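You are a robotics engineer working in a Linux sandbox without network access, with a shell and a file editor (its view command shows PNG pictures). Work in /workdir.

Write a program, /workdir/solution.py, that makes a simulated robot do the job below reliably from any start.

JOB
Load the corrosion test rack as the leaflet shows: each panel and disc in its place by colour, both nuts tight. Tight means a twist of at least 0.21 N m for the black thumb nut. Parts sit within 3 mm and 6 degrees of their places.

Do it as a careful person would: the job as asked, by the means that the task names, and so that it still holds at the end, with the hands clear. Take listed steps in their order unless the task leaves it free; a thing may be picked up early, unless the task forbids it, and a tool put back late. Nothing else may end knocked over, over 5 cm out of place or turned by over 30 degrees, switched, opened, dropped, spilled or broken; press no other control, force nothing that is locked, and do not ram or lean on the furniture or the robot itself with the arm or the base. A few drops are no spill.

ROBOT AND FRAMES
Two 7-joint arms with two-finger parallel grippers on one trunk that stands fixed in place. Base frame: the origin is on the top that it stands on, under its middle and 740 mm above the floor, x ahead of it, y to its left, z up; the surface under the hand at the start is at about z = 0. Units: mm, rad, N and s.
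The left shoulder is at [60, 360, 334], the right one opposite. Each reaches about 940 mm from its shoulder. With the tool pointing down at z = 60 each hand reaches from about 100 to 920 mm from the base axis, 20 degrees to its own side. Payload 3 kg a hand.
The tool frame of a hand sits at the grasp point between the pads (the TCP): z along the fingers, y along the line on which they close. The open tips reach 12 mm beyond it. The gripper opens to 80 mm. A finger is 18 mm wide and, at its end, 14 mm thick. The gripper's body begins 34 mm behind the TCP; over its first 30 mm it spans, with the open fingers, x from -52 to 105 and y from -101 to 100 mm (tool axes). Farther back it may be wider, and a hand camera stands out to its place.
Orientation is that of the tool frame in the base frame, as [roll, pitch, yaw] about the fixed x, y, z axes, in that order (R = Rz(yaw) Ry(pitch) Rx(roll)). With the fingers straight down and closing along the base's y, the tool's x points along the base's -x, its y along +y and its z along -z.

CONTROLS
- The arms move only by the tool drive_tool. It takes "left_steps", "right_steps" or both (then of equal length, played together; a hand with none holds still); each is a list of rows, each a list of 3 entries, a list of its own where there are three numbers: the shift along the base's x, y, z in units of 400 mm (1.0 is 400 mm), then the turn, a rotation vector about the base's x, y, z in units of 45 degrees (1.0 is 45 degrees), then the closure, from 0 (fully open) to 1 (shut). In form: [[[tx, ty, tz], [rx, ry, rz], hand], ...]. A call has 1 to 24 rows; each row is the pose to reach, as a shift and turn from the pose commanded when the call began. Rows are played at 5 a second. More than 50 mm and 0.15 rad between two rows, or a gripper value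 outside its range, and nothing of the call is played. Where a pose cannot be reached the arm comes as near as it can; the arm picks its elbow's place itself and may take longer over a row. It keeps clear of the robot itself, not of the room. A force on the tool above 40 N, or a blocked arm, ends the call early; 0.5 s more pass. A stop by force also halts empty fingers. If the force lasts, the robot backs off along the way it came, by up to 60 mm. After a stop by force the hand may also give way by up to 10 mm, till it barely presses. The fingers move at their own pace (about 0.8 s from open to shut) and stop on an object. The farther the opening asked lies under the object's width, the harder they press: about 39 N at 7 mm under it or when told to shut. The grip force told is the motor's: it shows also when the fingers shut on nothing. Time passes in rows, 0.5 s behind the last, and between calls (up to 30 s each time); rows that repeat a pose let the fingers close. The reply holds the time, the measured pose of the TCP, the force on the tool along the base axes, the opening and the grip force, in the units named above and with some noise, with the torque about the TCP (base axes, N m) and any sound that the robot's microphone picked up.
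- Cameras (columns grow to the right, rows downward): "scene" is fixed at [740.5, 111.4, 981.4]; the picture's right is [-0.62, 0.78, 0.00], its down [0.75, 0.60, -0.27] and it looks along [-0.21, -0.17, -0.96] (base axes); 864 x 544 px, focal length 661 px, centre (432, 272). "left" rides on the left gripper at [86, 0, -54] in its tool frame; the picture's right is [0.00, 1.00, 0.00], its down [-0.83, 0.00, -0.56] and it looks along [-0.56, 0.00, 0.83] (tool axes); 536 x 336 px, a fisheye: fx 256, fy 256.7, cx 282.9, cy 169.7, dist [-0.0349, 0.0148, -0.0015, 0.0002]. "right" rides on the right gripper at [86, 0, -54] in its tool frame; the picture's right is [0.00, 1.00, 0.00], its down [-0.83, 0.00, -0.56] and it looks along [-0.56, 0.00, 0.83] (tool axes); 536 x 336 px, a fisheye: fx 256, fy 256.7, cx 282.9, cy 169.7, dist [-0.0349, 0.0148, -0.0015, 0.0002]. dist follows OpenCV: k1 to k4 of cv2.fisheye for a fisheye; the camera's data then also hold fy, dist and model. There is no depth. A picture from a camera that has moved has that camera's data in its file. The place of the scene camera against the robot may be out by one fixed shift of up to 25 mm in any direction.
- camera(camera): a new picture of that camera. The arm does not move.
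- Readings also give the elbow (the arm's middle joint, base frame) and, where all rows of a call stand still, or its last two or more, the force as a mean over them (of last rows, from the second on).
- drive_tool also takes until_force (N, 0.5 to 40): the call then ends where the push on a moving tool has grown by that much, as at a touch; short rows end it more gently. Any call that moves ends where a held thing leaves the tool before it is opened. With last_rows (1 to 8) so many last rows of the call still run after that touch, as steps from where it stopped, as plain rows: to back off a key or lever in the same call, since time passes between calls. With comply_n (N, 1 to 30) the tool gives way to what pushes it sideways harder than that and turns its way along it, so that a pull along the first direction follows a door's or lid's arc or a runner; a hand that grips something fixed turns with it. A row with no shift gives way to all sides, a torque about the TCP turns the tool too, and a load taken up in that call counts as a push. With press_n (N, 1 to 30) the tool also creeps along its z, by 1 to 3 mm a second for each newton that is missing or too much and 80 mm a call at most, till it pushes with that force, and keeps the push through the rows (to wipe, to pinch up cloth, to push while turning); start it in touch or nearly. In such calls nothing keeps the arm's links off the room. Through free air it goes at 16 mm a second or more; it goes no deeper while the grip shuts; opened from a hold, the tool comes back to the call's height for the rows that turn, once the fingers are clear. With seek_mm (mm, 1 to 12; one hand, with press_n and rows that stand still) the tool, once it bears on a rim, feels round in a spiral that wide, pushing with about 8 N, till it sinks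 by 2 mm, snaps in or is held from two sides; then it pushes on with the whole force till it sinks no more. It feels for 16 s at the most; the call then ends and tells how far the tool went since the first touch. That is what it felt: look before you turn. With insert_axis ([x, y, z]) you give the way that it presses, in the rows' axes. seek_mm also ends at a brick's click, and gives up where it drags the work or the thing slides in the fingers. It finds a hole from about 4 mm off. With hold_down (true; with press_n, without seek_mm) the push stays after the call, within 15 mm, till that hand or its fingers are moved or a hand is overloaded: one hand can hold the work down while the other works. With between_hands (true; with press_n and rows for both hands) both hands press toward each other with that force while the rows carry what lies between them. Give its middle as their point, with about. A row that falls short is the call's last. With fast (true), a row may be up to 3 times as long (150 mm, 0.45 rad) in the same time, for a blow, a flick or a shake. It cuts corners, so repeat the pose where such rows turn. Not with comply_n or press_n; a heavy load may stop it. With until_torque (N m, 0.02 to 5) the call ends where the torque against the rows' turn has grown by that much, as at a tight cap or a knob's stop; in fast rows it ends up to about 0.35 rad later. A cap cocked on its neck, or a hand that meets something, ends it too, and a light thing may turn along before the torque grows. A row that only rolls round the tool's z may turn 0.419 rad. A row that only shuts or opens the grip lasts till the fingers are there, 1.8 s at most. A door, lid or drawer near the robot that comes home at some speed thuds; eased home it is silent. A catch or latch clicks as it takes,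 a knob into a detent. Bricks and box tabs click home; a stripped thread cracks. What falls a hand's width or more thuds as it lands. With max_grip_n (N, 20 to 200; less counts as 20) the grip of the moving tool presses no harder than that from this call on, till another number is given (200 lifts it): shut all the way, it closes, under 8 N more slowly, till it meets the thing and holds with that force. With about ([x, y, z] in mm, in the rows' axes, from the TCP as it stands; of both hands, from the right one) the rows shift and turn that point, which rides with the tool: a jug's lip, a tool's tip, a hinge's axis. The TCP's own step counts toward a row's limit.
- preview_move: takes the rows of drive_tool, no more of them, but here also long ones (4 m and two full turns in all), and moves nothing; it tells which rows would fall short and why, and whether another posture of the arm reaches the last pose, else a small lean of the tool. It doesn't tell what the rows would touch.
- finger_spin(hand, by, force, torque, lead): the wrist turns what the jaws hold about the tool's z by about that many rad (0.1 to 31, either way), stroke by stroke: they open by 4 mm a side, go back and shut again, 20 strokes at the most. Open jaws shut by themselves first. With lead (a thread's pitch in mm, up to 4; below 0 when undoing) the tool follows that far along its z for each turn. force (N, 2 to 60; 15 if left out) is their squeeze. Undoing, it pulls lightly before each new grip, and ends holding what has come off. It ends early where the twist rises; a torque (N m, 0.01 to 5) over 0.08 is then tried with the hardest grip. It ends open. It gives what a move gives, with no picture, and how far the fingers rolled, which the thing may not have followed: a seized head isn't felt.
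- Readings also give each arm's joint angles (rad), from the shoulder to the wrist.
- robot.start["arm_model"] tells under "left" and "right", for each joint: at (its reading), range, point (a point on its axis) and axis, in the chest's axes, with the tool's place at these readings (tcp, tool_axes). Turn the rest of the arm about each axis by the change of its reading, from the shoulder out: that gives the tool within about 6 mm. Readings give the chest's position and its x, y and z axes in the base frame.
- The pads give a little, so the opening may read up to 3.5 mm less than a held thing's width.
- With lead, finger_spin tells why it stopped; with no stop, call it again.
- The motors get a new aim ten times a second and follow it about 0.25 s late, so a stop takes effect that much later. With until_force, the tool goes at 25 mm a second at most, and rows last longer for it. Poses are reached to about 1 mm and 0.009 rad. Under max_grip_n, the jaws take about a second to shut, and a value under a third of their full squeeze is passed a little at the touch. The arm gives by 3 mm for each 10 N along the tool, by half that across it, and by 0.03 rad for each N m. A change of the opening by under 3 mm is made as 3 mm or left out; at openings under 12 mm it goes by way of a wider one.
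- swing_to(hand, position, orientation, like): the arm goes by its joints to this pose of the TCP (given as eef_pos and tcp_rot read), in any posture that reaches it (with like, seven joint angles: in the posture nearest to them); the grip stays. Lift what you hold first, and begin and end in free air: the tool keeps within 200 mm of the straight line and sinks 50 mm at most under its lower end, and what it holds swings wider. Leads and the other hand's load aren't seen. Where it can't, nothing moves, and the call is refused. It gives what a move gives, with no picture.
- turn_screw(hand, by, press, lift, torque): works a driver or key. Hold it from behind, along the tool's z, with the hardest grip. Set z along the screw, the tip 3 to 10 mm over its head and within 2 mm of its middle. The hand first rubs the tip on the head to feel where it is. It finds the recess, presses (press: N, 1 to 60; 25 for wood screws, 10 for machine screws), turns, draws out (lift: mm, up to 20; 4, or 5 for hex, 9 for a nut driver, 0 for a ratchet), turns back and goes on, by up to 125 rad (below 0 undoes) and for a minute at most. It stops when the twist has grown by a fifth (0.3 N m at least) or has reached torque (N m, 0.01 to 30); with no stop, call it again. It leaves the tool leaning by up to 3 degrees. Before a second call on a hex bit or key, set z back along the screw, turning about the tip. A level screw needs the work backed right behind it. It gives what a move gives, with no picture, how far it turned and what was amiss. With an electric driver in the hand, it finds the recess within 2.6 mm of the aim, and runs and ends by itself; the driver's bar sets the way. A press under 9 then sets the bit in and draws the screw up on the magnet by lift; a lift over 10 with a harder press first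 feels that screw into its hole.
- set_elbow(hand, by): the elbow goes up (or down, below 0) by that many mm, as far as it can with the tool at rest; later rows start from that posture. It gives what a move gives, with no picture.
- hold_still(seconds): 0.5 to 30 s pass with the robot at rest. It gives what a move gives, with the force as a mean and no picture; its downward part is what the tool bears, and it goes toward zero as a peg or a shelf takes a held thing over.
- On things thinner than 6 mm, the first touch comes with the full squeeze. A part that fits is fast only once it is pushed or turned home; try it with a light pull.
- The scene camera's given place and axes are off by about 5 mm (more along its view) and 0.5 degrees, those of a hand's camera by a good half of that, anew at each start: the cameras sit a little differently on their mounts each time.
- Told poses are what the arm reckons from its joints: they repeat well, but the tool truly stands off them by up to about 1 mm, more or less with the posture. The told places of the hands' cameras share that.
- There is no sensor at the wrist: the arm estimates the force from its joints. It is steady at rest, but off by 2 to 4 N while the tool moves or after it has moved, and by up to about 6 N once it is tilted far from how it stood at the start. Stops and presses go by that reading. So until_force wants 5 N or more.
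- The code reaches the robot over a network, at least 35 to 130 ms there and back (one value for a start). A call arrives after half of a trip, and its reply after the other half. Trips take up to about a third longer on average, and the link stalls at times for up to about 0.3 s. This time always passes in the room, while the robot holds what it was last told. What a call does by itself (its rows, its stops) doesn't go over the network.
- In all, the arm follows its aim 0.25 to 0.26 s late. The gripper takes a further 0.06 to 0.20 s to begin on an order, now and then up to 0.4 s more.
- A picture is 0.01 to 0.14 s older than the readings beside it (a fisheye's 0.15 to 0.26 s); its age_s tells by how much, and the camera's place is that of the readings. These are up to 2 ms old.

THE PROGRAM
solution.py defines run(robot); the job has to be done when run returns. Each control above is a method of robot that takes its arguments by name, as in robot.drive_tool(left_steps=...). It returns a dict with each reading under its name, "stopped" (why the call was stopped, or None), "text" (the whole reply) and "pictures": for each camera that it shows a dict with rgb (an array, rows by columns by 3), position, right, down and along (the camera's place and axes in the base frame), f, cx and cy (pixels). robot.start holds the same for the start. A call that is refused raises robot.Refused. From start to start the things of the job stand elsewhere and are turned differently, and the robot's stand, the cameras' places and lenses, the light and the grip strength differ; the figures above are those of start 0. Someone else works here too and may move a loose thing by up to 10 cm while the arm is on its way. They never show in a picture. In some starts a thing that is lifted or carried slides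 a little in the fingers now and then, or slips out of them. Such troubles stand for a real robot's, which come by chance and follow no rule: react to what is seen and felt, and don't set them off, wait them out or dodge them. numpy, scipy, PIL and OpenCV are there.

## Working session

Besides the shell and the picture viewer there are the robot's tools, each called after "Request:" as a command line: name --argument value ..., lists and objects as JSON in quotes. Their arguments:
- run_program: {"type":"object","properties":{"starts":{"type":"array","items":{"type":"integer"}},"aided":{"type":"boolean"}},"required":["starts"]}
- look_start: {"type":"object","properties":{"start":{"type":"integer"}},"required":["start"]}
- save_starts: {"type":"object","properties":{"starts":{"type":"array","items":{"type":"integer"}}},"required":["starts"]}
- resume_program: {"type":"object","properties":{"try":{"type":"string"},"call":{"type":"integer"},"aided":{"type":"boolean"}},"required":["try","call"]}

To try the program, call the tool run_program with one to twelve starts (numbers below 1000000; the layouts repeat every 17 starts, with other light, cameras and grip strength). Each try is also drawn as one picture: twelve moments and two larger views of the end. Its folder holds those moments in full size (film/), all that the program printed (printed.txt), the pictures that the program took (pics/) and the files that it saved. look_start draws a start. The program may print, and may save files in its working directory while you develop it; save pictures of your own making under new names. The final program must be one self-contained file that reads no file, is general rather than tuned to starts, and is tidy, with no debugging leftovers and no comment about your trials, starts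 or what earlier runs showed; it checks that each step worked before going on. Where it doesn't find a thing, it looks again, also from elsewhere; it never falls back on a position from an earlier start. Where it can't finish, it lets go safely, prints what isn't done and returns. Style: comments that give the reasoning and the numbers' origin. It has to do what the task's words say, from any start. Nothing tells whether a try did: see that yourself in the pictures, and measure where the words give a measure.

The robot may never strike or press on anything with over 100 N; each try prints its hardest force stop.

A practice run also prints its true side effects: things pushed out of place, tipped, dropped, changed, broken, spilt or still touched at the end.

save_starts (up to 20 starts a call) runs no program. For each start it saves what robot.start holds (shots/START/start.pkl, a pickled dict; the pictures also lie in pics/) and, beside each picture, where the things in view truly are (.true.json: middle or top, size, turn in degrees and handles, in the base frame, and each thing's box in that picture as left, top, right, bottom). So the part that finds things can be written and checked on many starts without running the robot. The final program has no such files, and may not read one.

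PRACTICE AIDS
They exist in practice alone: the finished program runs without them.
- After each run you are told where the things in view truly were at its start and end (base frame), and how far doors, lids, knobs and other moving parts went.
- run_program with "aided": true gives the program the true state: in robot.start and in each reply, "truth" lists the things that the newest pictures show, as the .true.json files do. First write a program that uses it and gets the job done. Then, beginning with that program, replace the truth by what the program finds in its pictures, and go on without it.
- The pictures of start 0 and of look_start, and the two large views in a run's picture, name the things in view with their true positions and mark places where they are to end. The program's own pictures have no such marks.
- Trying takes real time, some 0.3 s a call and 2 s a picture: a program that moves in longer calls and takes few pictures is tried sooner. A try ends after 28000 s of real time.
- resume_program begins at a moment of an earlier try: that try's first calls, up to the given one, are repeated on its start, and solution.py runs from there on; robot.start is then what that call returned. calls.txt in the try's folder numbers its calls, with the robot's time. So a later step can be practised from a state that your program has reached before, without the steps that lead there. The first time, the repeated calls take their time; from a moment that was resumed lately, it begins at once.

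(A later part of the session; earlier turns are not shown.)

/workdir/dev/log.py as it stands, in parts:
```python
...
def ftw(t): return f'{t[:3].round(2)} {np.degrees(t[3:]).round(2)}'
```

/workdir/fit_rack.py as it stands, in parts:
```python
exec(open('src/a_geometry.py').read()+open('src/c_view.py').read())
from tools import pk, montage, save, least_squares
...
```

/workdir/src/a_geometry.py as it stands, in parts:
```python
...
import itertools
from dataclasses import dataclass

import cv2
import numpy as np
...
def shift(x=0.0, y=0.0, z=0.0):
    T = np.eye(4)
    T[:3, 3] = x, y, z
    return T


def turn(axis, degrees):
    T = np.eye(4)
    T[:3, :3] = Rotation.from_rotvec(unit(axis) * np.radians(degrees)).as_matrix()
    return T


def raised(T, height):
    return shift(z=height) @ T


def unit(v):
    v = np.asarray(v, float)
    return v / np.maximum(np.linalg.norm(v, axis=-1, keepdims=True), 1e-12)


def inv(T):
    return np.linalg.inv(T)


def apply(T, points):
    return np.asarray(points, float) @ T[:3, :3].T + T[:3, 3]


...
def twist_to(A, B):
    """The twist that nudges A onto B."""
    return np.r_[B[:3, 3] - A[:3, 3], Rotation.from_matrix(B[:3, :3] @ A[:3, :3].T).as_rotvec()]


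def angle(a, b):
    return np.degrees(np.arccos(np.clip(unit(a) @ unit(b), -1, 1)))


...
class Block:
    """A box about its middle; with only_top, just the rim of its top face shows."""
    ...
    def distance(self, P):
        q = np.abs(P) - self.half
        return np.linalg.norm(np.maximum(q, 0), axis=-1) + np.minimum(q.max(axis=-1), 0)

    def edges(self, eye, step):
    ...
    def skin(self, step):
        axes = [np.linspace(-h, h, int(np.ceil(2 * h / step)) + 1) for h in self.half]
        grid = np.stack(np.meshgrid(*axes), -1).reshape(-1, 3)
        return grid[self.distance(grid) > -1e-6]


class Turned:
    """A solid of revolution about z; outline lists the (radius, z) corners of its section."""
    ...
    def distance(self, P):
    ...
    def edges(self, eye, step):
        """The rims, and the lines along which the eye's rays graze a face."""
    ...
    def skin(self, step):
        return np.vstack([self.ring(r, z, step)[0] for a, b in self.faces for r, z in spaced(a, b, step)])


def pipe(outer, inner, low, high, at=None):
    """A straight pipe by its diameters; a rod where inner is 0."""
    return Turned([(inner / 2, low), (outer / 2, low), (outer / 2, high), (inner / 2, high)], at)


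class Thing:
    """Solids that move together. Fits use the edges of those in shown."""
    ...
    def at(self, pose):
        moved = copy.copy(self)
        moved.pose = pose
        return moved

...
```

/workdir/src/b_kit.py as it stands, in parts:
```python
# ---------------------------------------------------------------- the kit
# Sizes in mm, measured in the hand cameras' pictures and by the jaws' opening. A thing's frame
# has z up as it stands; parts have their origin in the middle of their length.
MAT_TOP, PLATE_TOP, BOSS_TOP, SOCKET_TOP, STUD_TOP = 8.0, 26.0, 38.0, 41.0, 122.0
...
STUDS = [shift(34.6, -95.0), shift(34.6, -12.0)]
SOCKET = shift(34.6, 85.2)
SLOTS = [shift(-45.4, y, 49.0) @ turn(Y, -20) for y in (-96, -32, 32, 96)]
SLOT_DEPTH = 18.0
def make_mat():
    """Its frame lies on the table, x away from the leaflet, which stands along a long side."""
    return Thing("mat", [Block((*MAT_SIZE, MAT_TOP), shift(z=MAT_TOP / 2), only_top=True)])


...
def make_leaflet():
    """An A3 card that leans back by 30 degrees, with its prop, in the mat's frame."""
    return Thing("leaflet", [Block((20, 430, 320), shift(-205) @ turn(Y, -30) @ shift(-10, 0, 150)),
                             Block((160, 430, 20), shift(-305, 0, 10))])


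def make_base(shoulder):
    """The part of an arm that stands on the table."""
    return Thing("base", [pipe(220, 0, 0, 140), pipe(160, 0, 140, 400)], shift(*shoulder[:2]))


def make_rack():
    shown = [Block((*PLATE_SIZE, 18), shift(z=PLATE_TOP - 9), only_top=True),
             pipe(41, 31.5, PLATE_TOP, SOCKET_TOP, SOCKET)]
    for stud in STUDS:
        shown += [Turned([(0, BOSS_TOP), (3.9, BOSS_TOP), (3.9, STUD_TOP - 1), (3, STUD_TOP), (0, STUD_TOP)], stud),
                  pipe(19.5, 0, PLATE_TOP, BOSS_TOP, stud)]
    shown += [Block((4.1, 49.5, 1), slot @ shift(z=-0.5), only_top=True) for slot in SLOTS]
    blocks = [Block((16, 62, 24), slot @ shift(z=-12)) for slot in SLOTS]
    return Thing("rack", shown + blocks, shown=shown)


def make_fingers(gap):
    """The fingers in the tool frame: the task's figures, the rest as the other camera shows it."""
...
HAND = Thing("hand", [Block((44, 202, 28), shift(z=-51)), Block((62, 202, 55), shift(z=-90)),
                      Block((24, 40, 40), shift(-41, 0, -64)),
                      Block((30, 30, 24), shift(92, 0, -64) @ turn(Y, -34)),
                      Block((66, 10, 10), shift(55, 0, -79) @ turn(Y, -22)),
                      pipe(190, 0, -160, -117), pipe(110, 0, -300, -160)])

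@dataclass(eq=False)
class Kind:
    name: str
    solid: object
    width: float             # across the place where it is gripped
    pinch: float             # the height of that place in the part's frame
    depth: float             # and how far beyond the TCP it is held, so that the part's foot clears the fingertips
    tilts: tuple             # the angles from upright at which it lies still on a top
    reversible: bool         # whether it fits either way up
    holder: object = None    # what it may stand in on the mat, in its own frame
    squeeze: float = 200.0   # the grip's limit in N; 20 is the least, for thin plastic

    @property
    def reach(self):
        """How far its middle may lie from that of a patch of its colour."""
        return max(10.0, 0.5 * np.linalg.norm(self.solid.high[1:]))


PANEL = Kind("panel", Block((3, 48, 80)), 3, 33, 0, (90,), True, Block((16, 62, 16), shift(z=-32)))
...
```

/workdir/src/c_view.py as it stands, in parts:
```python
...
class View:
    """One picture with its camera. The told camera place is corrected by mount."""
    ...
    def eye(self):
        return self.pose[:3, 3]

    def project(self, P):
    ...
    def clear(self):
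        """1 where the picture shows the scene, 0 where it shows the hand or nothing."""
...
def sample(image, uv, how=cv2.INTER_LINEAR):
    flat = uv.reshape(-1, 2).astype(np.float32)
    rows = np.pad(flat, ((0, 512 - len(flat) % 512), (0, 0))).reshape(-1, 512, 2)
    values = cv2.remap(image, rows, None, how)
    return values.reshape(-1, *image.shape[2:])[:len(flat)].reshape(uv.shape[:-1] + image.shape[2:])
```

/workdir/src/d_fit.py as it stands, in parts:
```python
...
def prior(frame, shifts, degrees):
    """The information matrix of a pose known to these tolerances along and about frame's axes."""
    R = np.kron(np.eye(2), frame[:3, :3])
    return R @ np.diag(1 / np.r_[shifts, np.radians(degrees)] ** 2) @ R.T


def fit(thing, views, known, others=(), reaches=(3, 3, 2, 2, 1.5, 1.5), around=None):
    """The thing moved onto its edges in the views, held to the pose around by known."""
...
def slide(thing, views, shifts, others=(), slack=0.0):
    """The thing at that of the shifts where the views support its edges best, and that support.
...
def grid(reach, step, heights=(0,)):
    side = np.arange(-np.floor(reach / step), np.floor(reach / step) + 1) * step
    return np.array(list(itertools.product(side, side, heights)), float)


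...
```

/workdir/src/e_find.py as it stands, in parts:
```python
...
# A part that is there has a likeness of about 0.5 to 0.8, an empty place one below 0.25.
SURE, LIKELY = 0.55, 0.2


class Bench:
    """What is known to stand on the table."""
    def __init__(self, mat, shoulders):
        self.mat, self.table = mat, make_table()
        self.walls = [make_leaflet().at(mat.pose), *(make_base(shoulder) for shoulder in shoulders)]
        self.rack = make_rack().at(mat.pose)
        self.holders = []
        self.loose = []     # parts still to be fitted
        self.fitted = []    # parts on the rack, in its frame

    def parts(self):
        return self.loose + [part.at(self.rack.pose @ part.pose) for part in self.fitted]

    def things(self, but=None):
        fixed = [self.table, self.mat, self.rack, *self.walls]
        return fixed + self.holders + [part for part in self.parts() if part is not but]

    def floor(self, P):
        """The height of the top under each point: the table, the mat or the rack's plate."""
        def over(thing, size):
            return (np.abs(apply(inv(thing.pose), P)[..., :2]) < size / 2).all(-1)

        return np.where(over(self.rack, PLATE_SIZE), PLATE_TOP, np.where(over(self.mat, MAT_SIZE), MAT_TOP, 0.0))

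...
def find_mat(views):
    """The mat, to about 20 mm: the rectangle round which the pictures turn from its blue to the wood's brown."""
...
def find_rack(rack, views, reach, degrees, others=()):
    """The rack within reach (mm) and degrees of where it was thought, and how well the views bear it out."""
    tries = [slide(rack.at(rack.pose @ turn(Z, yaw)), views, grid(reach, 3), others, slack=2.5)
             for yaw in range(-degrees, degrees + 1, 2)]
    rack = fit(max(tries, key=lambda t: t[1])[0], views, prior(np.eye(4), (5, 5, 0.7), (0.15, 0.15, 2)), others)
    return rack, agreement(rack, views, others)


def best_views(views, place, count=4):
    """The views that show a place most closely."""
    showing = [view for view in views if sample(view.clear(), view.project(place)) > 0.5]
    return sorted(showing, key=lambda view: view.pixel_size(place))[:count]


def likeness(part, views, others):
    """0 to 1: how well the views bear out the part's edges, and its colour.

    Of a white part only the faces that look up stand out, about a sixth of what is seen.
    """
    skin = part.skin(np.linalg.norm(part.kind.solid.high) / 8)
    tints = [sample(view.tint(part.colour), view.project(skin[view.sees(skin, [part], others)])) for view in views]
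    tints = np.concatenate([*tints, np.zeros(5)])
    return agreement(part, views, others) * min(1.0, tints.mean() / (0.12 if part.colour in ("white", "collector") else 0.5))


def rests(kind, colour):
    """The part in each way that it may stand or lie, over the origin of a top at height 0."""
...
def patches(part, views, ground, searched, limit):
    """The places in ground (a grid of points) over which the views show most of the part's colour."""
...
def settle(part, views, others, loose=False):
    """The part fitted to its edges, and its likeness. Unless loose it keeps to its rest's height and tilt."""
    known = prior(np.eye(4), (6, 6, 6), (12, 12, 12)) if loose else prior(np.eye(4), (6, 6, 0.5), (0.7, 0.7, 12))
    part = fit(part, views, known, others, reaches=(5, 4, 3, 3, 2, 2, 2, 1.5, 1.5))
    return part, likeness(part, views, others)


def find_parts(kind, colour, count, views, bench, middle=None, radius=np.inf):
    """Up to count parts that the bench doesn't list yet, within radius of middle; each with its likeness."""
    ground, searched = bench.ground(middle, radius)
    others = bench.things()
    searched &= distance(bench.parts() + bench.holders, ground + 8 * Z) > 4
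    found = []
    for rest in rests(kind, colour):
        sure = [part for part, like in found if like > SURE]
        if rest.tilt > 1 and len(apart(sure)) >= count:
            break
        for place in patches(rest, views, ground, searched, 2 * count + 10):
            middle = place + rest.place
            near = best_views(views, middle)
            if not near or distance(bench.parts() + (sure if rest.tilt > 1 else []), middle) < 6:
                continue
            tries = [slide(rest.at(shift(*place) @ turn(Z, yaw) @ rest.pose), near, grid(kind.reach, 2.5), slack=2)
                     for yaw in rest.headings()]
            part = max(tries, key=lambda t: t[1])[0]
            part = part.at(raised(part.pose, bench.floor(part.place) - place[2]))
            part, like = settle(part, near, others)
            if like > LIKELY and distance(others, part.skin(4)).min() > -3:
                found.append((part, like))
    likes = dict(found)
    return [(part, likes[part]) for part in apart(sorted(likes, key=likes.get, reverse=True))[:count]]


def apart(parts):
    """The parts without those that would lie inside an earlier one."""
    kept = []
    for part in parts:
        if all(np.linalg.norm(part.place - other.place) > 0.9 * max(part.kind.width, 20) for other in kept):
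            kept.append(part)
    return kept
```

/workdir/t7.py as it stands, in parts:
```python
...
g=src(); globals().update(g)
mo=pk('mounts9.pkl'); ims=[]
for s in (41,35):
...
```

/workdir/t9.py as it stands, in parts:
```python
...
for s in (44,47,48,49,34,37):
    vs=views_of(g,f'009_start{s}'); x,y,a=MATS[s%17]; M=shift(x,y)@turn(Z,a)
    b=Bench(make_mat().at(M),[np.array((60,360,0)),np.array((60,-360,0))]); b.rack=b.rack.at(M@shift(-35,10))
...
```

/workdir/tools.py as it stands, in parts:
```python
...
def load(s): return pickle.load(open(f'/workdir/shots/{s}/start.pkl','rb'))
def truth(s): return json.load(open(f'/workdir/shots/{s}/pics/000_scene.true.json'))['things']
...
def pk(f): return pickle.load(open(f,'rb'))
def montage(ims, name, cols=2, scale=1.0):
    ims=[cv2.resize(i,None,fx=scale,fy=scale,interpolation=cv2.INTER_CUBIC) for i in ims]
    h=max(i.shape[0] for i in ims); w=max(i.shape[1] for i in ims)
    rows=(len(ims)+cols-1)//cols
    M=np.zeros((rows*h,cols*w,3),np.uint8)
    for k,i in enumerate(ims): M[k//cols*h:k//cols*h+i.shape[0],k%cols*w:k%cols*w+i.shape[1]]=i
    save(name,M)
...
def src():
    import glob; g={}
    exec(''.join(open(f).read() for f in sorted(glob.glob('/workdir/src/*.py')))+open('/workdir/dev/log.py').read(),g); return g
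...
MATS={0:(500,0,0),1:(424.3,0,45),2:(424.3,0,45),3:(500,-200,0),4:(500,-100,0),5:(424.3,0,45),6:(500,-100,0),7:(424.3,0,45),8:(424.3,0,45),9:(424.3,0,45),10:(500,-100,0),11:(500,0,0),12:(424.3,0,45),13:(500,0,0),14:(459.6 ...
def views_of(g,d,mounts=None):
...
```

View /workdir/v/m.png

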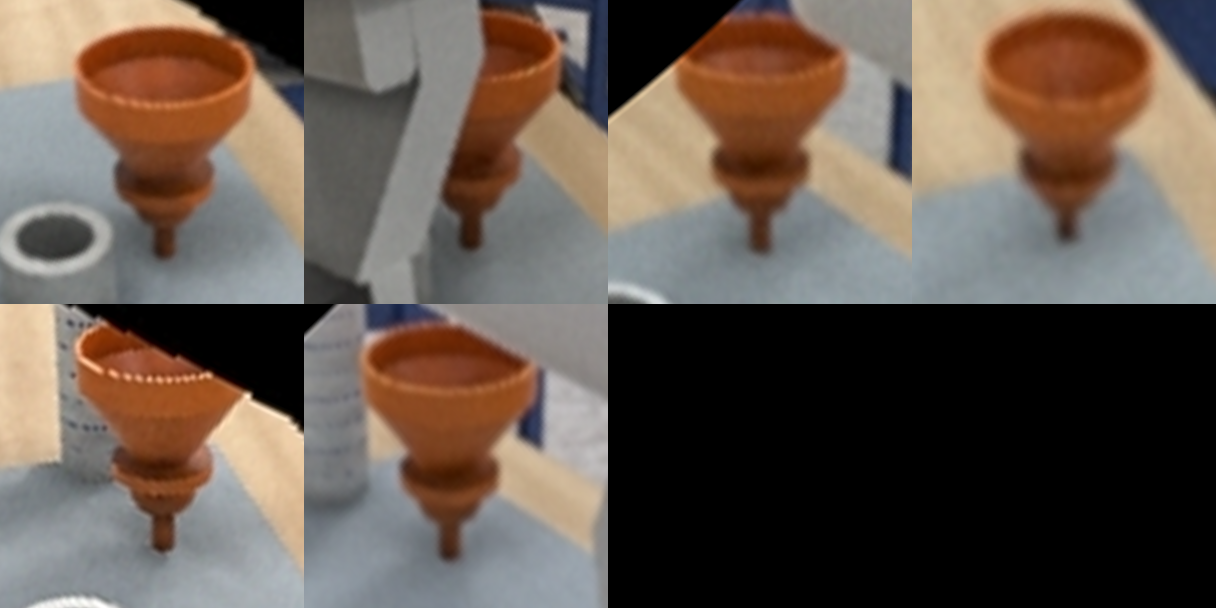

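```bash
cd /workdir && cat exp/e5.py | cut -c1-220; grep -n "in hand\|stopped\|part \[" runs/007_start0/printed.txt | cut -c1-190 | head -60
```

```text
def aim(A,P,yaw,lean,dist):
    T=tool((0,0,0),yaw,lean); c=T@A.camera
    return shift(*(np.array(P)-c[:3,3]-c[:3,2]*dist))@T
def cal(A,rack,yaws):
    views=[]
    for yaw,lean,d in yaws:
        T=aim(A,apply(rack.pose,[0,0,40]),yaw,lean,d); T[2,3]=max(T[2,3],165)
        q=A.solve(T,A.joints); A.move(T,rest=1); views.append(A.look()); print('   q',A.joints, None if q is None else (q-A.joints).round(2))
    A.mount,rack=calibrate(rack,views); print('mount',ftw(twist_to(np.eye(4),A.mount)),'rack',fmt(rack.pose),[round(agreement(rack,[v]),2) for v in views])
    return rack
def settle(A,T,tol=0.25,n=4):
    for k in range(n):
        A.move(T,pace=20,rest=1); e=twist_to(T,A.pose); print('   settle',ftw(e))
        if np.linalg.norm(e[:3])<tol: break
def inhand(A,part,rack,others=()):
    v=A.look(); G=part.pose
    r=fit(rack,[v],prior(np.eye(4),(5,5,0.7),(0.15,0.15,2)),[part.at(A.pose@G)]+list(others))
    p=fit(part.at(A.pose@G),[v],prior(A.pose,(2,0.5,1),(1,2,1)),[])
    print('  rack',fmt(r.pose),round(agreement(r,[v],[p]+list(others)),2),'part in hand',ftw(twist_to(G,inv(A.pose)@p.pose)),round(agreement(p,[v]),2))
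    return r,part.at(inv(A.pose)@p.pose)
def run(robot):
    robot=Spy(robot); R=Arm(robot,'right'); L=Arm(robot,'left')
    rack=make_rack().at(shift(465,10))
    R.move(tool((380,-520,330)))
    print(robot.preview_move(left_steps=L.rows([tool((465,10,200),-100),tool((465,10,200),-179),tool((1200,10,200),-179)]))['text'])
    rack=cal(L,rack,[(0,20,200),(-90,-10,200),(-170,10,200)])
    L.move(tool((420,250,170),-90))
    for name,xy,slot in (('red',(385,300),0),('white',(460,215),1)):
        part=Thing('panel',SHAPES['panel'],shift(*xy,48))
        L.opening=24
        g=tool((*xy,81),-90); L.move(shift(z=70)@g); settle(L,shift(z=30)@g,1,1); v=L.look()
        part=fit(part,[v],prior(np.eye(4),(3,3,0.5),(2,2,2))); print('part',fmt(part.pose))
        g=part.pose@tool((0,0,33),-90); L.move(g,pace=15); L.jaws(0)
        G=inv(L.pose)@part.pose; part=part.at(G)
        L.move(shift(z=30)@g,pace=15); L.move(shift(z=140)@g)
        goal=lambda r,p,h: r.pose@SLOTS[slot]@shift(z=40+h)@inv(p.pose)
        T=goal(rack,part,8); L.move(shift(z=90)@T,T,rest=1)
        for k in range(2):
            rack,part=inhand(L,part,rack); settle(L,goal(rack,part,4))
        L.move(goal(rack,part,-25),pace=3,until_force=6); print('  depth',ftw(twist_to(goal(rack,part,0),L.pose)), fmt(inv(rack.pose@SLOTS[slot])@L.pose@part.pose@shift(z=-40)))
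        L.look(); L.jaws(16); L.move(L.pose@shift(z=-40)); L.look(); L.move(shift(z=60)@L.pose,tool((420,250,190),-90))
    L.move(tool((400,480,330)))
    R.move(tool((450,-150,250)))
    rack=cal(R,rack,[(170,10,200),(90,-10,200),(0,20,200)])
    z=BOSS_TOP
    for kind,xyz,h,w in (('disc',(465,-246,19.5),7.5,46),('spacer',(585,-242,16),10,20),('disc',(390,-180,19.5),7.5,46),('spacer',(548,-297,16),10,20),('disc',(465,-180,19.5),7.5,46),('spacer',(579,-349,16),10,20),('nut'
        part=Thing(kind,SHAPES[kind],shift(*xyz)); half=part.solids[0].high[2]; yaw=90 if kind=='disc' else 0
        R.opening=w+10
        g=tool(np.add(xyz,(0,0,h)),yaw); R.move(shift(z=150)@g,shift(z=45)@g,rest=1); v=R.look()
        part=fit(slide(part,[v],grid(5,1))[0],[v],prior(np.eye(4),(3,3,0.5),(1,1,1))); print(kind,'part',fmt(part.pose))
        g=tool(part.place+(0,0,h),yaw); R.move(g,pace=15,rest=1); R.jaws(0)
        G=inv(R.pose)@part.pose; G[1,3]=0; part=part.at(G)
        R.move(shift(z=150)@g)
        goal=lambda r,p,h: r.pose@STUDS[0]@shift(z=STUD_TOP+half+h)@turn(Z,-yaw)@inv(p.pose)
        T=goal(rack,part,8); R.move(shift(z=25)@T,T,rest=1)
        for k in range(2):
            rack,part=inhand(R,part,rack); settle(R,goal(rack,part,4))
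        R.move(goal(rack,part,-min(STUD_TOP-z+2,38 if kind=='disc' else 46)),pace=5,until_force=6); print('  depth',fmt(inv(rack.pose@STUDS[0])@R.pose@part.pose@shift(z=-half)))
        R.look(); z+=2*half
        if kind=='nut': break
        R.jaws(w+8); R.look(); R.move(shift(z=165-R.pose[2,3])@R.pose)
19:part [384.46 299.88  47.99] z[-0.009 -0.005  1.   ] h-0.15
26:  rack [4.6463e+02 9.1400e+00 1.4000e-01] z[-0.005  0.001  1.   ] h-0.22 0.66 part in hand [0.4  0.85 0.29] [ 0.13 -0.18 -0.09] 0.84
36:  rack [4.6477e+02 9.4100e+00 4.0000e-02] z[-0.005  0.002  1.   ] h-0.29 0.67 part in hand [-0.04  0.07 -0.03] [-0.09 -0.07 -0.01] 0.83
45:#28 t36.9 drive l n10 {'until_force': 6} p[394.0, -85.6, 115.1] F[0.6, -1.1, -0.7] T0.06 gap2.9/38.9 stopped in row 4 (left hand): the force on the tool changed by as much as was asked; t
56:part [459.09 214.89  47.92] z[-0.    -0.004  1.   ] h-0.17
63:  rack [ 4.6459e+02  9.2200e+00 -2.0000e-01] z[-0.007  0.001  1.   ] h-0.26 0.63 part in hand [0.98 1.2  0.11] [-0.17 -0.07 -0.24] 0.84
73:  rack [ 4.646e+02  9.230e+00 -2.600e-01] z[-0.007  0.002  1.   ] h-0.28 0.64 part in hand [ 0.08 -0.04 -0.05] [ 0.04  0.03 -0.03] 0.87
82:#52 t62.1 drive l n10 {'until_force': 6} p[394.0, -21.5, 115.5] F[0.5, 1.2, -1.5] T0.1 gap2.9/38.5 stopped in row 3 (left hand): the force on the tool changed by as much as was asked; the
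103:disc part [ 465.22 -245.38   19.65] z[0.006 0.009 1.   ] h-0.00
109:  rack [465.26  10.35   0.95] z[-0.003 -0.004  1.   ] h0.10 0.59 part in hand [-0.83  0.07  0.18] [ 0.62 -0.21 -0.  ] 0.67
119:  rack [465.18  10.12   1.18] z[-0.004 -0.005  1.   ] h0.04 0.6 part in hand [-0.2   0.08  0.14] [ 0.19 -0.21 -0.  ] 0.69
128:#82 t108.5 drive r n9 {'until_force': 6} p[499.3, -85.2, 111.2] F[3.7, 2.8, -3.0] T0.03 gap45.2/38.6 stopped in row 8 (right hand): the force on the tool changed by as much as was asked;
136:spacer part [ 586.91 -245.02   16.  ] z[-0.  0.  1.] h0.00
142:  rack [465.56  10.38   1.14] z[-0.004 -0.006  1.   ] h0.01 0.56 part in hand [-0.38 -0.03 -0.11] [0.   0.03 0.  ] 0.16
152:  rack [465.28  10.39   0.85] z[-0.003 -0.006  1.   ] h0.03 0.56 part in hand [-0.1   0.   -0.05] [-0.    0.12  0.  ] 0.05
161:#103 t129.2 drive r n10 {'until_force': 6} p[499.3, -85.4, 133.5] F[-0.4, 0.4, -3.2] T-0.1 gap0.0/28.8 stopped in row 4 (right hand): the force on the tool changed by as much as was aske
169:disc part [ 390.27 -179.33   18.87] z[ 0.001 -0.007  1.   ] h-0.00
175:  rack [464.85  10.13   0.85] z[-0.004 -0.006  1.   ] h0.11 0.57 part in hand [-0.72  0.09 -0.79] [ 0.46  0.75 -0.  ] 0.75
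179:  rack [465.2   10.56   1.03] z[-0.004 -0.006  1.   ] h0.02 0.57 part in hand [ 0.13  0.01 -0.1 ] [ 0.2   0.13 -0.  ] 0.76
188:#121 t151.0 drive r n9 {'until_force': 6} p[498.5, -85.6, 109.7] F[-1.7, 0.3, -4.3] T-0.1 gap45.2/38.5 stopped in row 7 (right hand): the force on the tool changed by as much as was aske
196:spacer part [ 548.94 -297.06   15.9 ] z[0.006 0.004 1.   ] h-0.00
202:  rack [465.36  10.58   1.45] z[-0.004 -0.006  1.   ] h-0.05 0.55 part in hand [-1.79 -0.04  0.44] [-0.04  0.97  0.  ] 0.73
212:  rack [465.26  10.63   1.01] z[-0.004 -0.006  1.   ] h0.02 0.56 part in hand [-0.15 -0.01  0.14] [-0.21  0.29  0.01] 0.77
221:#142 t172.2 drive r n11 {'until_force': 6} p[497.3, -84.6, 138.9] F[-0.9, 1.3, -3.7] T-0.08 gap19.1/39.2 stopped in row 3 (right hand): the force on the tool changed by as much as was as
229:disc part [ 465.02 -179.58   19.41] z[-0.    -0.011  1.   ] h0.00
235:  rack [465.17  10.23   1.03] z[-0.004 -0.006  1.   ] h0.04 0.55 part in hand [ 0.41  0.23 -0.71] [ 0.02  3.05 -0.  ] 0.45
245:  rack [465.12  10.51   1.24] z[-0.004 -0.007  1.   ] h0.09 0.55 part in hand [ 0.85 -0.16 -0.26] [ 0.22  1.77 -0.01] 0.48
254:#163 t197.7 drive r n9 {'until_force': 6} p[499.3, -85.0, 91.2] F[-4.1, 2.2, -3.4] T-0.18 gap45.2/39.5 stopped in row 9 (right hand): the force on the tool changed by as much as was aske
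262:spacer part [ 579.68 -348.91   15.69] z[0.011 0.007 1.   ] h-0.00
266:#173 t208.9 drive r n9  p[499.9, -86.6, 167.8] F[-1.8, 0.2, -3.8] T-0.02 gap0.0/29.3 stopped in row 8 (right hand): the held thing left the tool; the commanded pose is now the measured o
268:  rack [466.    10.77   2.33] z[-0.005 -0.009  1.   ] h0.08 0.57 part in hand [-0.18  0.02 -0.05] [-0.    0.07  0.  ] 0.07
278:  rack [465.11  10.64   1.31] z[-0.005 -0.007  1.   ] h0.04 0.57 part in hand [-0.62 -0.02 -0.13] [-0.   -0.13 -0.  ] 0.09
287:#184 t219.0 drive r n9 {'until_force': 6} p[498.2, -85.3, 133.5] F[-0.9, 1.8, -2.6] T-0.11 gap0.0/29.0 stopped in row 4 (right hand): the force on the tool changed by as much as was aske
295:nut part [652.29 -11.45  16.4 ] z[ 0.003 -0.     1.   ] h0.00
301:  rack [465.82  10.71   1.31] z[-0.006 -0.005  1.   ] h0.10 0.58 part in hand [-0.95 -0.04 -1.01] [-0.18 -0.32  0.  ] 0.64
309:  rack [465.35  10.45   1.16] z[-0.005 -0.005  1.   ] h0.05 0.55 part in hand [-0.37  0.05  0.13] [-0.13  0.31 -0.  ] 0.62
318:#204 t238.2 drive r n6 {'until_force': 6} p[498.8, -84.5, 133.4] F[-0.3, 0.4, -3.3] T-0.14 gap26.7/39.2 stopped in row 3 (right hand): the force on the tool changed by as much as was ask
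```

```bash
cd /workdir && python3 - <<'E'
import re
p='src/b_kit.py'; s=open(p).read()
a=s.index('def make_base'); b=s.index('def make_rack')
s=s[:a]+'''def make_robot(shoulders):
    """The trunk's post and the parts of the arms that stand on the table."""
    return Thing("robot", [pipe(130, 0, 0, 110), pipe(50, 0, 110, 600)]
                 + [pipe(width, 0, low, high, shift(*shoulder[:2])) for shoulder in shoulders
                    for width, low, high in ((220, 0, 140), (160, 140, 400))])


'''+s[b:]
a=s.index('@dataclass(eq=False)\nclass Kind')
s=s[:a]+'''BULK = np.vstack([HAND.skin(40), make_fingers(80).skin(40)])


@dataclass(eq=False)
class Kind:
    name: str
    solid: object
    tilts: tuple             # the angles from upright at which it lies still on a top
    reversible: bool         # whether it fits either way up
    grips: tuple = ()        # (frame, width): where it can be pinched, the jaws closing along that frame's y
    depth: float = 0.0       # how far beyond the TCP that place is held, so that its foot clears the fingertips
    askew: float = 16.0      # how far the tool may be off its axis as it is fitted, in degrees
    righting: float = 0.0    # from which lean it drops safely onto its foot: half of that which topples it
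    holder: object = None    # what it may stand in on the mat, in its own frame
    squeeze: float = 200.0   # the grip's limit in N; 20 is the least, for thin plastic

    @property
    def half(self):
        return self.solid.high[2]

    @property
    def reach(self):
        """How far its middle may lie from that of a patch of its colour."""
        return max(10.0, 0.5 * np.linalg.norm(self.solid.high[1:]))


BY_ENDS = turn(X, 90)
PANEL = Kind("panel", Block((3, 48, 80)), (90,), True, ((shift(z=33) @ turn(Z, 90), 3), (shift(z=32), 48)),
             askew=61, holder=Block((16, 62, 16), shift(z=-32)))
DISC = Kind("disc", Turned([(4.75, -2.5), (22.6, -2.5), (22.8, 2.3), (4.75, 2.5)]), (0,), True, ((shift(), 46),),
            depth=7.5, righting=40, holder=Turned([(0, -11.5), (15, -11.5), (15, -2.5), (4, -2.5), (4, 8), (0, 8)]))
SPACER = Kind("spacer", pipe(19.8, 9.6, -8, 8), (0, 90), True, ((shift(), 20), (BY_ENDS, 16)), depth=7, righting=26)
NUT = Kind("nut", Turned([(4.2, -8), (8, -8), (8, -4), (13.4, -4), (13.4, 8), (4.2, 8)]), (0, 90, 180), False,
           ((shift(z=2), 27.5), (BY_ENDS, 16)), depth=5, righting=20)
TUBE = Kind("tube", Turned([(0, -45), (15, -45), (15, 45), (12, 45), (12, -42), (0, -42)]), (0, 90), False,
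            ((shift(z=36), 30),), depth=4, righting=9, squeeze=20)
FUNNEL = Kind("funnel", Turned([(1.5, -38), (3.2, -38), (3.2, -22), (7, -22), (11, -15), (11, -9), (16, -9), (16, -5),
                                (11, -5), (28.5, 26), (28.5, 38), (26.5, 38), (26.5, 26), (1.5, -20)]),
              (0, 70, 180), False, ((shift(z=32), 57),), depth=4, askew=50, squeeze=20)
# The cup that the funnel comes in. It stays where it is, and from above it looks like the tube.
CUP = Kind("cup", pipe(34, 24, -15, 15), (0,), True)


class Part(Thing):
    """A part of the kit; held_up tells that it stands in its kind's holder."""

    def __init__(self, kind, colour, pose=None, held_up=False):
        super().__init__(f"{colour} {kind.name}", [kind.solid], pose)
        self.kind, self.colour, self.held_up = kind, colour, held_up

    @property
    def tilt(self):
        tilt = angle(self.axis, Z)
        return min(tilt, 180 - tilt) if self.kind.reversible else tilt

    def rim(self):
        """Points on the edges, which hold the part's extremes in every direction."""
        return self.edges(self.place + 1e6 * self.axis, 2.0)[0]

    def headings(self):
        """The turns about the vertical that make it look different, some 8 mm apart at its ends."""
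        if self.kind is not PANEL and not 1 < self.tilt < 179:
            return [0]
        step = min(30, np.degrees(8 / np.linalg.norm(self.rim()[:, :2] - self.place[:2], axis=1).max()))
        return np.arange(0, 180 if self.kind.reversible else 360, step)

    def spins(self):
        """The turns about its own axis that leave it as it is."""
        return [turn(Z, degrees) for degrees in range(0, 360, 180 if self.kind is PANEL else 15)]

    def holder(self):
        return Thing("holder", [self.kind.holder], self.pose)


# ---------------------------------------------------------------- the leaflet

@dataclass(eq=False)
class Seat:
    name: str
    part: Part      # as it is to end, in the rack's frame
    way: float      # how far it travels along its axis from the first touch to there
    least: float    # and how much of that has to be done before it may be let go


def leaflet_steps():
    """The leaflet's steps 2 to 7 in their order. Slots and studs count from the end away from the socket."""
    for n, (slot, colour) in enumerate(zip(SLOTS, ("red", "white", "blue", "green")), 1):
        yield Seat(f"{colour} panel in slot {n}", Part(PANEL, colour, slot @ shift(z=PANEL.half - SLOT_DEPTH)),
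                   SLOT_DEPTH, SLOT_DEPTH - 4)
    layers = [layer for metals in (("steel", "copper"), ("brass", "steel"), ("copper", "brass"))
              for layer in ((DISC, metals), (SPACER, ("white", "white")))] + [(NUT, ("black", "black"))]
    foot = BOSS_TOP
    for kind, colours in layers:
        for n, (stud, colour) in enumerate(zip(STUDS, colours), 1):
            # 8 mm down a stud nothing comes off it again; the nut meets the thread after 12.
            yield Seat(f"{colour} {kind.name} on stud {n}", Part(kind, colour, stud @ shift(z=foot + kind.half)),
                       STUD_TOP - foot, 8)
        foot += 2 * kind.half
    tube = SOCKET @ shift(z=PLATE_TOP + TUBE.half)
    yield Seat("tube in the socket", Part(TUBE, "collector", tube), SOCKET_TOP - PLATE_TOP, SOCKET_TOP - PLATE_TOP - 4)
    # The funnel rests on its flange, which lies 9 mm under its middle and 29 mm over its tip.
    yield Seat("funnel on the tube", Part(FUNNEL, "orange", tube @ shift(z=TUBE.half + 9)), 29, 26)
'''
open(p,'w').write(s)

p='src/e_find.py'; s=open(p).read()
s=s.replace("self.walls = [make_leaflet().at(mat.pose), *(make_base(shoulder) for shoulder in shoulders)]",
"self.robot = make_robot(shoulders)")
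s=s.replace('''    def parts(self):
        return self.loose''','''    @property
    def walls(self):
        return [make_leaflet().at(self.mat.pose), self.robot]

    def parts(self):
        return self.loose''')
s=s.replace('''    def floor(self, P):''','''    def top(self):
        """The height of the tallest thing that the hands pass over."""
        return max([STUD_TOP] + [part.rim()[:, 2].max() for part in self.parts()])

    def floor(self, P):''')
a=s.index('def find_parts')
s=s[:a]+'''def find_parts(kind, colour, count, views, bench, middle=None, radius=np.inf):
    """Up to count parts that the bench doesn't list yet, within radius of middle; each with its likeness."""
    ground, searched = bench.ground(middle, radius)
    others = bench.things()
    searched &= distance(bench.parts() + bench.holders, ground + 8 * Z) > 4
    likes = {}
    for rest in rests(kind, colour):
        sure = apart([part for part in likes if likes[part] > SURE])
        if rest.tilt > 1 and len(sure) >= count:
            break
        rough = []
        for place in patches(rest, views, ground, searched, 4 * count + 16):
            near = best_views(views, place + rest.place, 3)
            if len(near) > 1 and distance(bench.parts() + (sure if rest.tilt > 1 else []), place + rest.place) > 6:
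                part, support = max((slide(rest.at(shift(*place) @ turn(Z, yaw) @ rest.pose), near,
                                           grid(kind.reach, 2.5), slack=2) for yaw in rest.headings()), key=score)
                rough.append((part.at(raised(part.pose, -place[2])), support))
        for part, _ in sorted(rough, key=score, reverse=True)[:count + 5]:
            # Beside the edge of the mat or the plate it may stand on either top.
            floors = np.unique(bench.floor(part.place + grid(6, 6)))
            part, like = max((settle(part.at(raised(part.pose, floor)), best_views(views, part.place), others)
                              for floor in floors), key=score)
            if like > LIKELY and distance(others, part.skin(4)).min() > -3:
                likes[part] = like
    return [(part, likes[part]) for part in apart(sorted(likes, key=likes.get, reverse=True))[:count]]


def apart(parts):
    """The parts without those that would lie inside an earlier one."""
    kept = []
    for part in parts:
        if all(np.linalg.norm(part.place - other.place) > 1.8 * part.kind.solid.high[1] for other in kept):
            kept.append(part)
    return kept
'''
s=s.replace("SURE, LIKELY = 0.55, 0.2\n","SURE, LIKELY = 0.55, 0.2\nscore = itemgetter(1)\n").replace("key=lambda t: t[1]","key=score")
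open(p,'w').write(s)
p='src/a_geometry.py'; s=open(p).read()
s=s.replace("from dataclasses import dataclass\n","from dataclasses import dataclass\nfrom operator import itemgetter\n")
open(p,'w').write(s)
E
cat > t5.py <<'E'
from tools import *
import sys,time
g=src(); globals().update(g)
mo=pk('mounts9.pkl')
STOCK=[(FUNNEL,'orange',1),(DISC,'copper',2),(DISC,'brass',2),(DISC,'steel',2),(PANEL,'red',1),(PANEL,'blue',1),(PANEL,'green',1),(PANEL,'white',1),(TUBE,'collector',1),(CUP,'collector',1),(NUT,'black',2),(SPACER,'white',6)]
EX=int(sys.argv.pop(1))
for s in map(int,sys.argv[1:]):
    vs=views_of(g,f'009_start{s}'); x,y,a=MATS[s%17]; M=shift(x,y)@turn(Z,a)
    for v in vs: v.pose=v.told@mo[s][v.side]
    b=Bench(make_mat().at(M),[np.array((60,360,0)),np.array((60,-360,0))])
    for v in vs: v.blockers+=b.walls
    b.rack=b.rack.at(M@shift(-35,10)); tr=truth(s%17); out=[]
    m0=find_mat([View(p) for p in load(s%17)['pictures'].values()])
    m1=m0
    for it in range(1):
        m1=max((slide(m0.at(m0.pose@turn(Z,y)),vs,grid(30,3),slack=3) for y in np.arange(-3,3.1,1)),key=score)[0]
        m1=fit(m1,vs,prior(np.eye(4),(5,5,0.1),(0.01,0.01,2)))
    print('mat',ftw(twist_to(M,m0.pose)),ftw(twist_to(M,m1.pose)))
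    for kind,colour,n in STOCK:
        t=time.time(); r=find_parts(kind,colour,n+EX,vs,b); line=''
        for i,(p,l) in enumerate(r):
            c=[np.linalg.norm(np.array(q['centre'])-p.place) for q in tr if q['name'].endswith(kind.name)]
            line+=f' {"|" if i==n else ""}{l:.2f}'+(f'e{min(c):.0f}' if c else str(apply(inv(M),p.place).round().astype(int).tolist()).replace(' ',''))+('H' if p.held_up else '')+(f't{p.tilt:.0f}' if p.tilt>10 else '')
        for p,l in r[:n]:
            b.loose.append(p)
            if p.held_up: b.holders.append(p.holder())
        out.append(f'{colour[:3]}{kind.name[:3]}({time.time()-t:.0f}s){line}')
    print(s,'; '.join(out),flush=True)
E
export OMP_NUM_THREADS=1 OPENBLAS_NUM_THREADS=1; (python3 t5.py 0 35 41 > o1.txt 2>&1 &  python3 t5.py 0 48 49 > o2.txt 2>&1; wait); cat o1.txt o2.txt
```

```text
mat [10.7  0.   0. ] [ 0.  0. -1.] [ 3.13  3.78 -0.52] [-0.   -0.   -0.07]
35 orafun(5s) 0.67[75,209,48]; copdis(4s) 0.74e1H 0.73e1H; bradis(4s) 0.75e2H 0.73e2H; stedis(5s) 0.78e2H 0.74e1H; redpan(7s) 0.46e1H; blupan(5s) 0.63e2H; grepan(6s) 0.40e4H; whipan(16s) 0.43e3H; coltub(21s) 0.39[225,-20,15]t90; colcup(5s) 0.40[174,-27,15]; blanut(18s) 0.72[151,105,16] 0.41[6,95,39]t90; whispa(5s) 0.70e1 0.68e1 0.65e1 0.64e2 0.61e1 0.57e2
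mat [-29.3  30.    0. ] [ 0.  0. -1.] [ 3.78  3.89 -0.67] [-0.01 -0.   -0.09]
41 orafun(5s) 0.69[121,240,45]; copdis(4s) 0.72e1H 0.70e1H; bradis(5s) 0.75e1H 0.70e1H; stedis(5s) 0.81e2H 0.71e1H; redpan(8s) 0.41e2H; blupan(5s) 0.60e2H; grepan(7s) 0.30e2H; whipan(18s) 0.40e3H; coltub(6s) 0.58[143,348,53]; colcup(4s) 0.62[76,210,24]; blanut(6s) 0.79[130,52,16] 0.70[150,-115,16]; whispa(19s) 0.67e1 0.65e1 0.61e1 0.51e2 0.24e267t90 0.23e284t90
mat [5.4 0.4 0. ] [0. 0. 1.] [ 3.32  4.22 -0.54] [-0.   -0.   -0.05]
48 orafun(4s) 0.67[117,229,47]; copdis(3s) 0.73e1H 0.68e1H; bradis(4s) 0.73e1H 0.71e1H; stedis(5s) 0.82e1H 0.73e1H; redpan(8s) 0.53e1H; blupan(6s) 0.66e1H; grepan(4s) 0.44e1H; whipan(17s) 0.42e3H; coltub(5s) 0.62[10,200,54]; colcup(5s) 0.66[75,209,24]; blanut(5s) 0.77[104,87,16] 0.76[115,-100,17]; whispa(7s) 0.69e0 0.68e1 0.64e0 0.60e0 0.58e1 0.58e4
mat [5. 5. 0.] [ 0.  0. -2.] [ 4.49  0.1  -0.36] [-0.01 -0.   -0.09]
49 orafun(3s) 0.67[124,329,46]; copdis(3s) 0.72e0H 0.70e1H; bradis(4s) 0.70e1H 0.67e2H; stedis(5s) 0.78e1H 0.74e1H; redpan(9s) 0.41e4H; blupan(12s) 0.50e0H; grepan(3s); whipan(18s) 0.42e1H; coltub(4s) 0.59[-1,196,53]; colcup(4s) 0.67[75,210,24]; blanut(4s) 0.77[146,30,17] 0.75[141,-59,17]; whispa(14s) 0.68e1 0.63e2 0.60e1 0.59e1 0.58e1 0.50e381
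```

```bash
cd /workdir && cat > t9.py <<'E'
from tools import *
g=src(); globals().update(g)
mo=pk('mounts9.pkl')
for s in (35,48,49):
    vs=views_of(g,f'009_start{s}'); x,y,a=MATS[s%17]; M=shift(x,y)@turn(Z,a)
    for v in vs: v.pose=v.told@mo[s][v.side]
    out=[]
    for name,P0,d in (('u+',np.c_[np.full(60,160.),np.linspace(-200,330,60),np.full(60,8.)],X),('u-',np.c_[np.full(60,-160.),np.linspace(-330,330,60),np.full(60,8.)],X),('v+',np.c_[np.linspace(-140,140,60),np.full(60,350.),np.full(60,8.)],Y),('v-',np.c_[np.linspace(-140,140,60),np.full(60,-350.),np.full(60,8.)],Y)):
        offs=np.arange(-12,12.1,1); tot=np.zeros(len(offs))
        for v in vs:
            P=apply(M,P0); t=M[:3,:3]@np.cross(Z,d); ok=sample(v.clear(),v.project(P))>.5
            if ok.sum()<5: continue
            P=P[ok]; n=unit(v.project(P+.1*t)-v.project(P))[:,::-1]*[1,-1]
            tot+=v.support(P+offs[:,None,None]*(M[:3,:3]@d),n).sum(1)
        out.append((name,offs[tot.argmax()]))
    print(s,out)
ims=[]
for s in (35,):
    vs=views_of(g,f'009_start{s}'); ims+=[load(1)['pictures']['scene']['rgb'][:,:]]
montage(ims,'m.png',1,1)
E
python3 t9.py
```

```text
35 [('u+', np.float64(4.0)), ('u-', np.float64(5.0)), ('v+', np.float64(12.0)), ('v-', np.float64(0.0))]
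48 [('u+', np.float64(4.0)), ('u-', np.float64(5.0)), ('v+', np.float64(12.0)), ('v-', np.float64(1.0))]
49 [('u+', np.float64(3.0)), ('u-', np.float64(5.0)), ('v+', np.float64(12.0)), ('v-', np.float64(0.0))]
```

View /workdir/v/m.png

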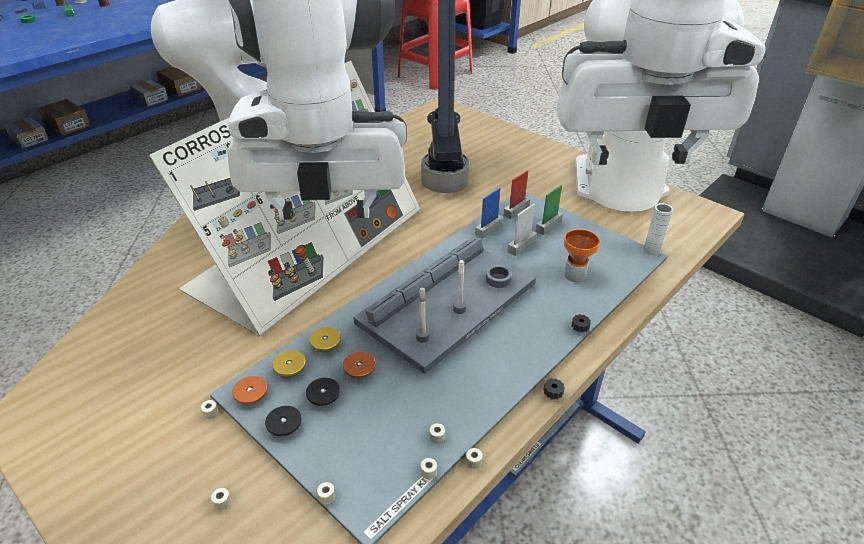

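```bash
cd /workdir && cat > t9.py <<'E'
from tools import *
g=src(); globals().update(g)
mo=pk('mounts9.pkl')
for s in (35,48,49,38):
    vs=views_of(g,f'009_start{s}'); x,y,a=MATS[s%17]; M=shift(x,y)@turn(Z,a)
    for v in vs: v.pose=v.told@mo[s][v.side]
    out=[]
    L=lambda a,b:np.linspace(a,b,60)
    for name,P0,d in (('v+',L((-140,370,8),(140,370,8)),Y),('v-',L((-140,-350,8),(140,-350,8)),Y),('table u',L((215,-500,0),(215,500,0)),X),('table v+',L((-100,580,0),(200,580,0)),Y),('table v-',L((-100,-580,0),(200,-580,0)),Y),('leaf',L((-205,-200,0),(-205,200,0)),X)):
        offs=np.arange(-30,30.1,1); tot=np.zeros(len(offs))
        for v in vs:
            P=apply(M,P0); t=M[:3,:3]@np.cross(Z,d); ok=sample(v.clear(),v.project(P))>.5
            if ok.sum()<5: continue
            P=P[ok]; n=unit(v.project(P+.1*t)-v.project(P))[:,::-1]*[1,-1]
            tot+=v.support(P+offs[:,None,None]*(M[:3,:3]@d),n).sum(1)
        out.append(f'{name} {P0[0]@d+offs[tot.argmax()]:.0f}')
    print(s,out)
E
python3 t9.py
```

```text
35 ['v+ 368', 'v- -350', 'table u 208', 'table v+ 605', 'table v- -589', 'leaf -235']
48 ['v+ 368', 'v- -349', 'table u 207', 'table v+ 608', 'table v- -589', 'leaf -215']
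49 ['v+ 368', 'v- -350', 'table u 207', 'table v+ 608', 'table v- -590', 'leaf -233']
38 ['v+ 367', 'v- -350', 'table u 207', 'table v+ 606', 'table v- -591', 'leaf -235']
```

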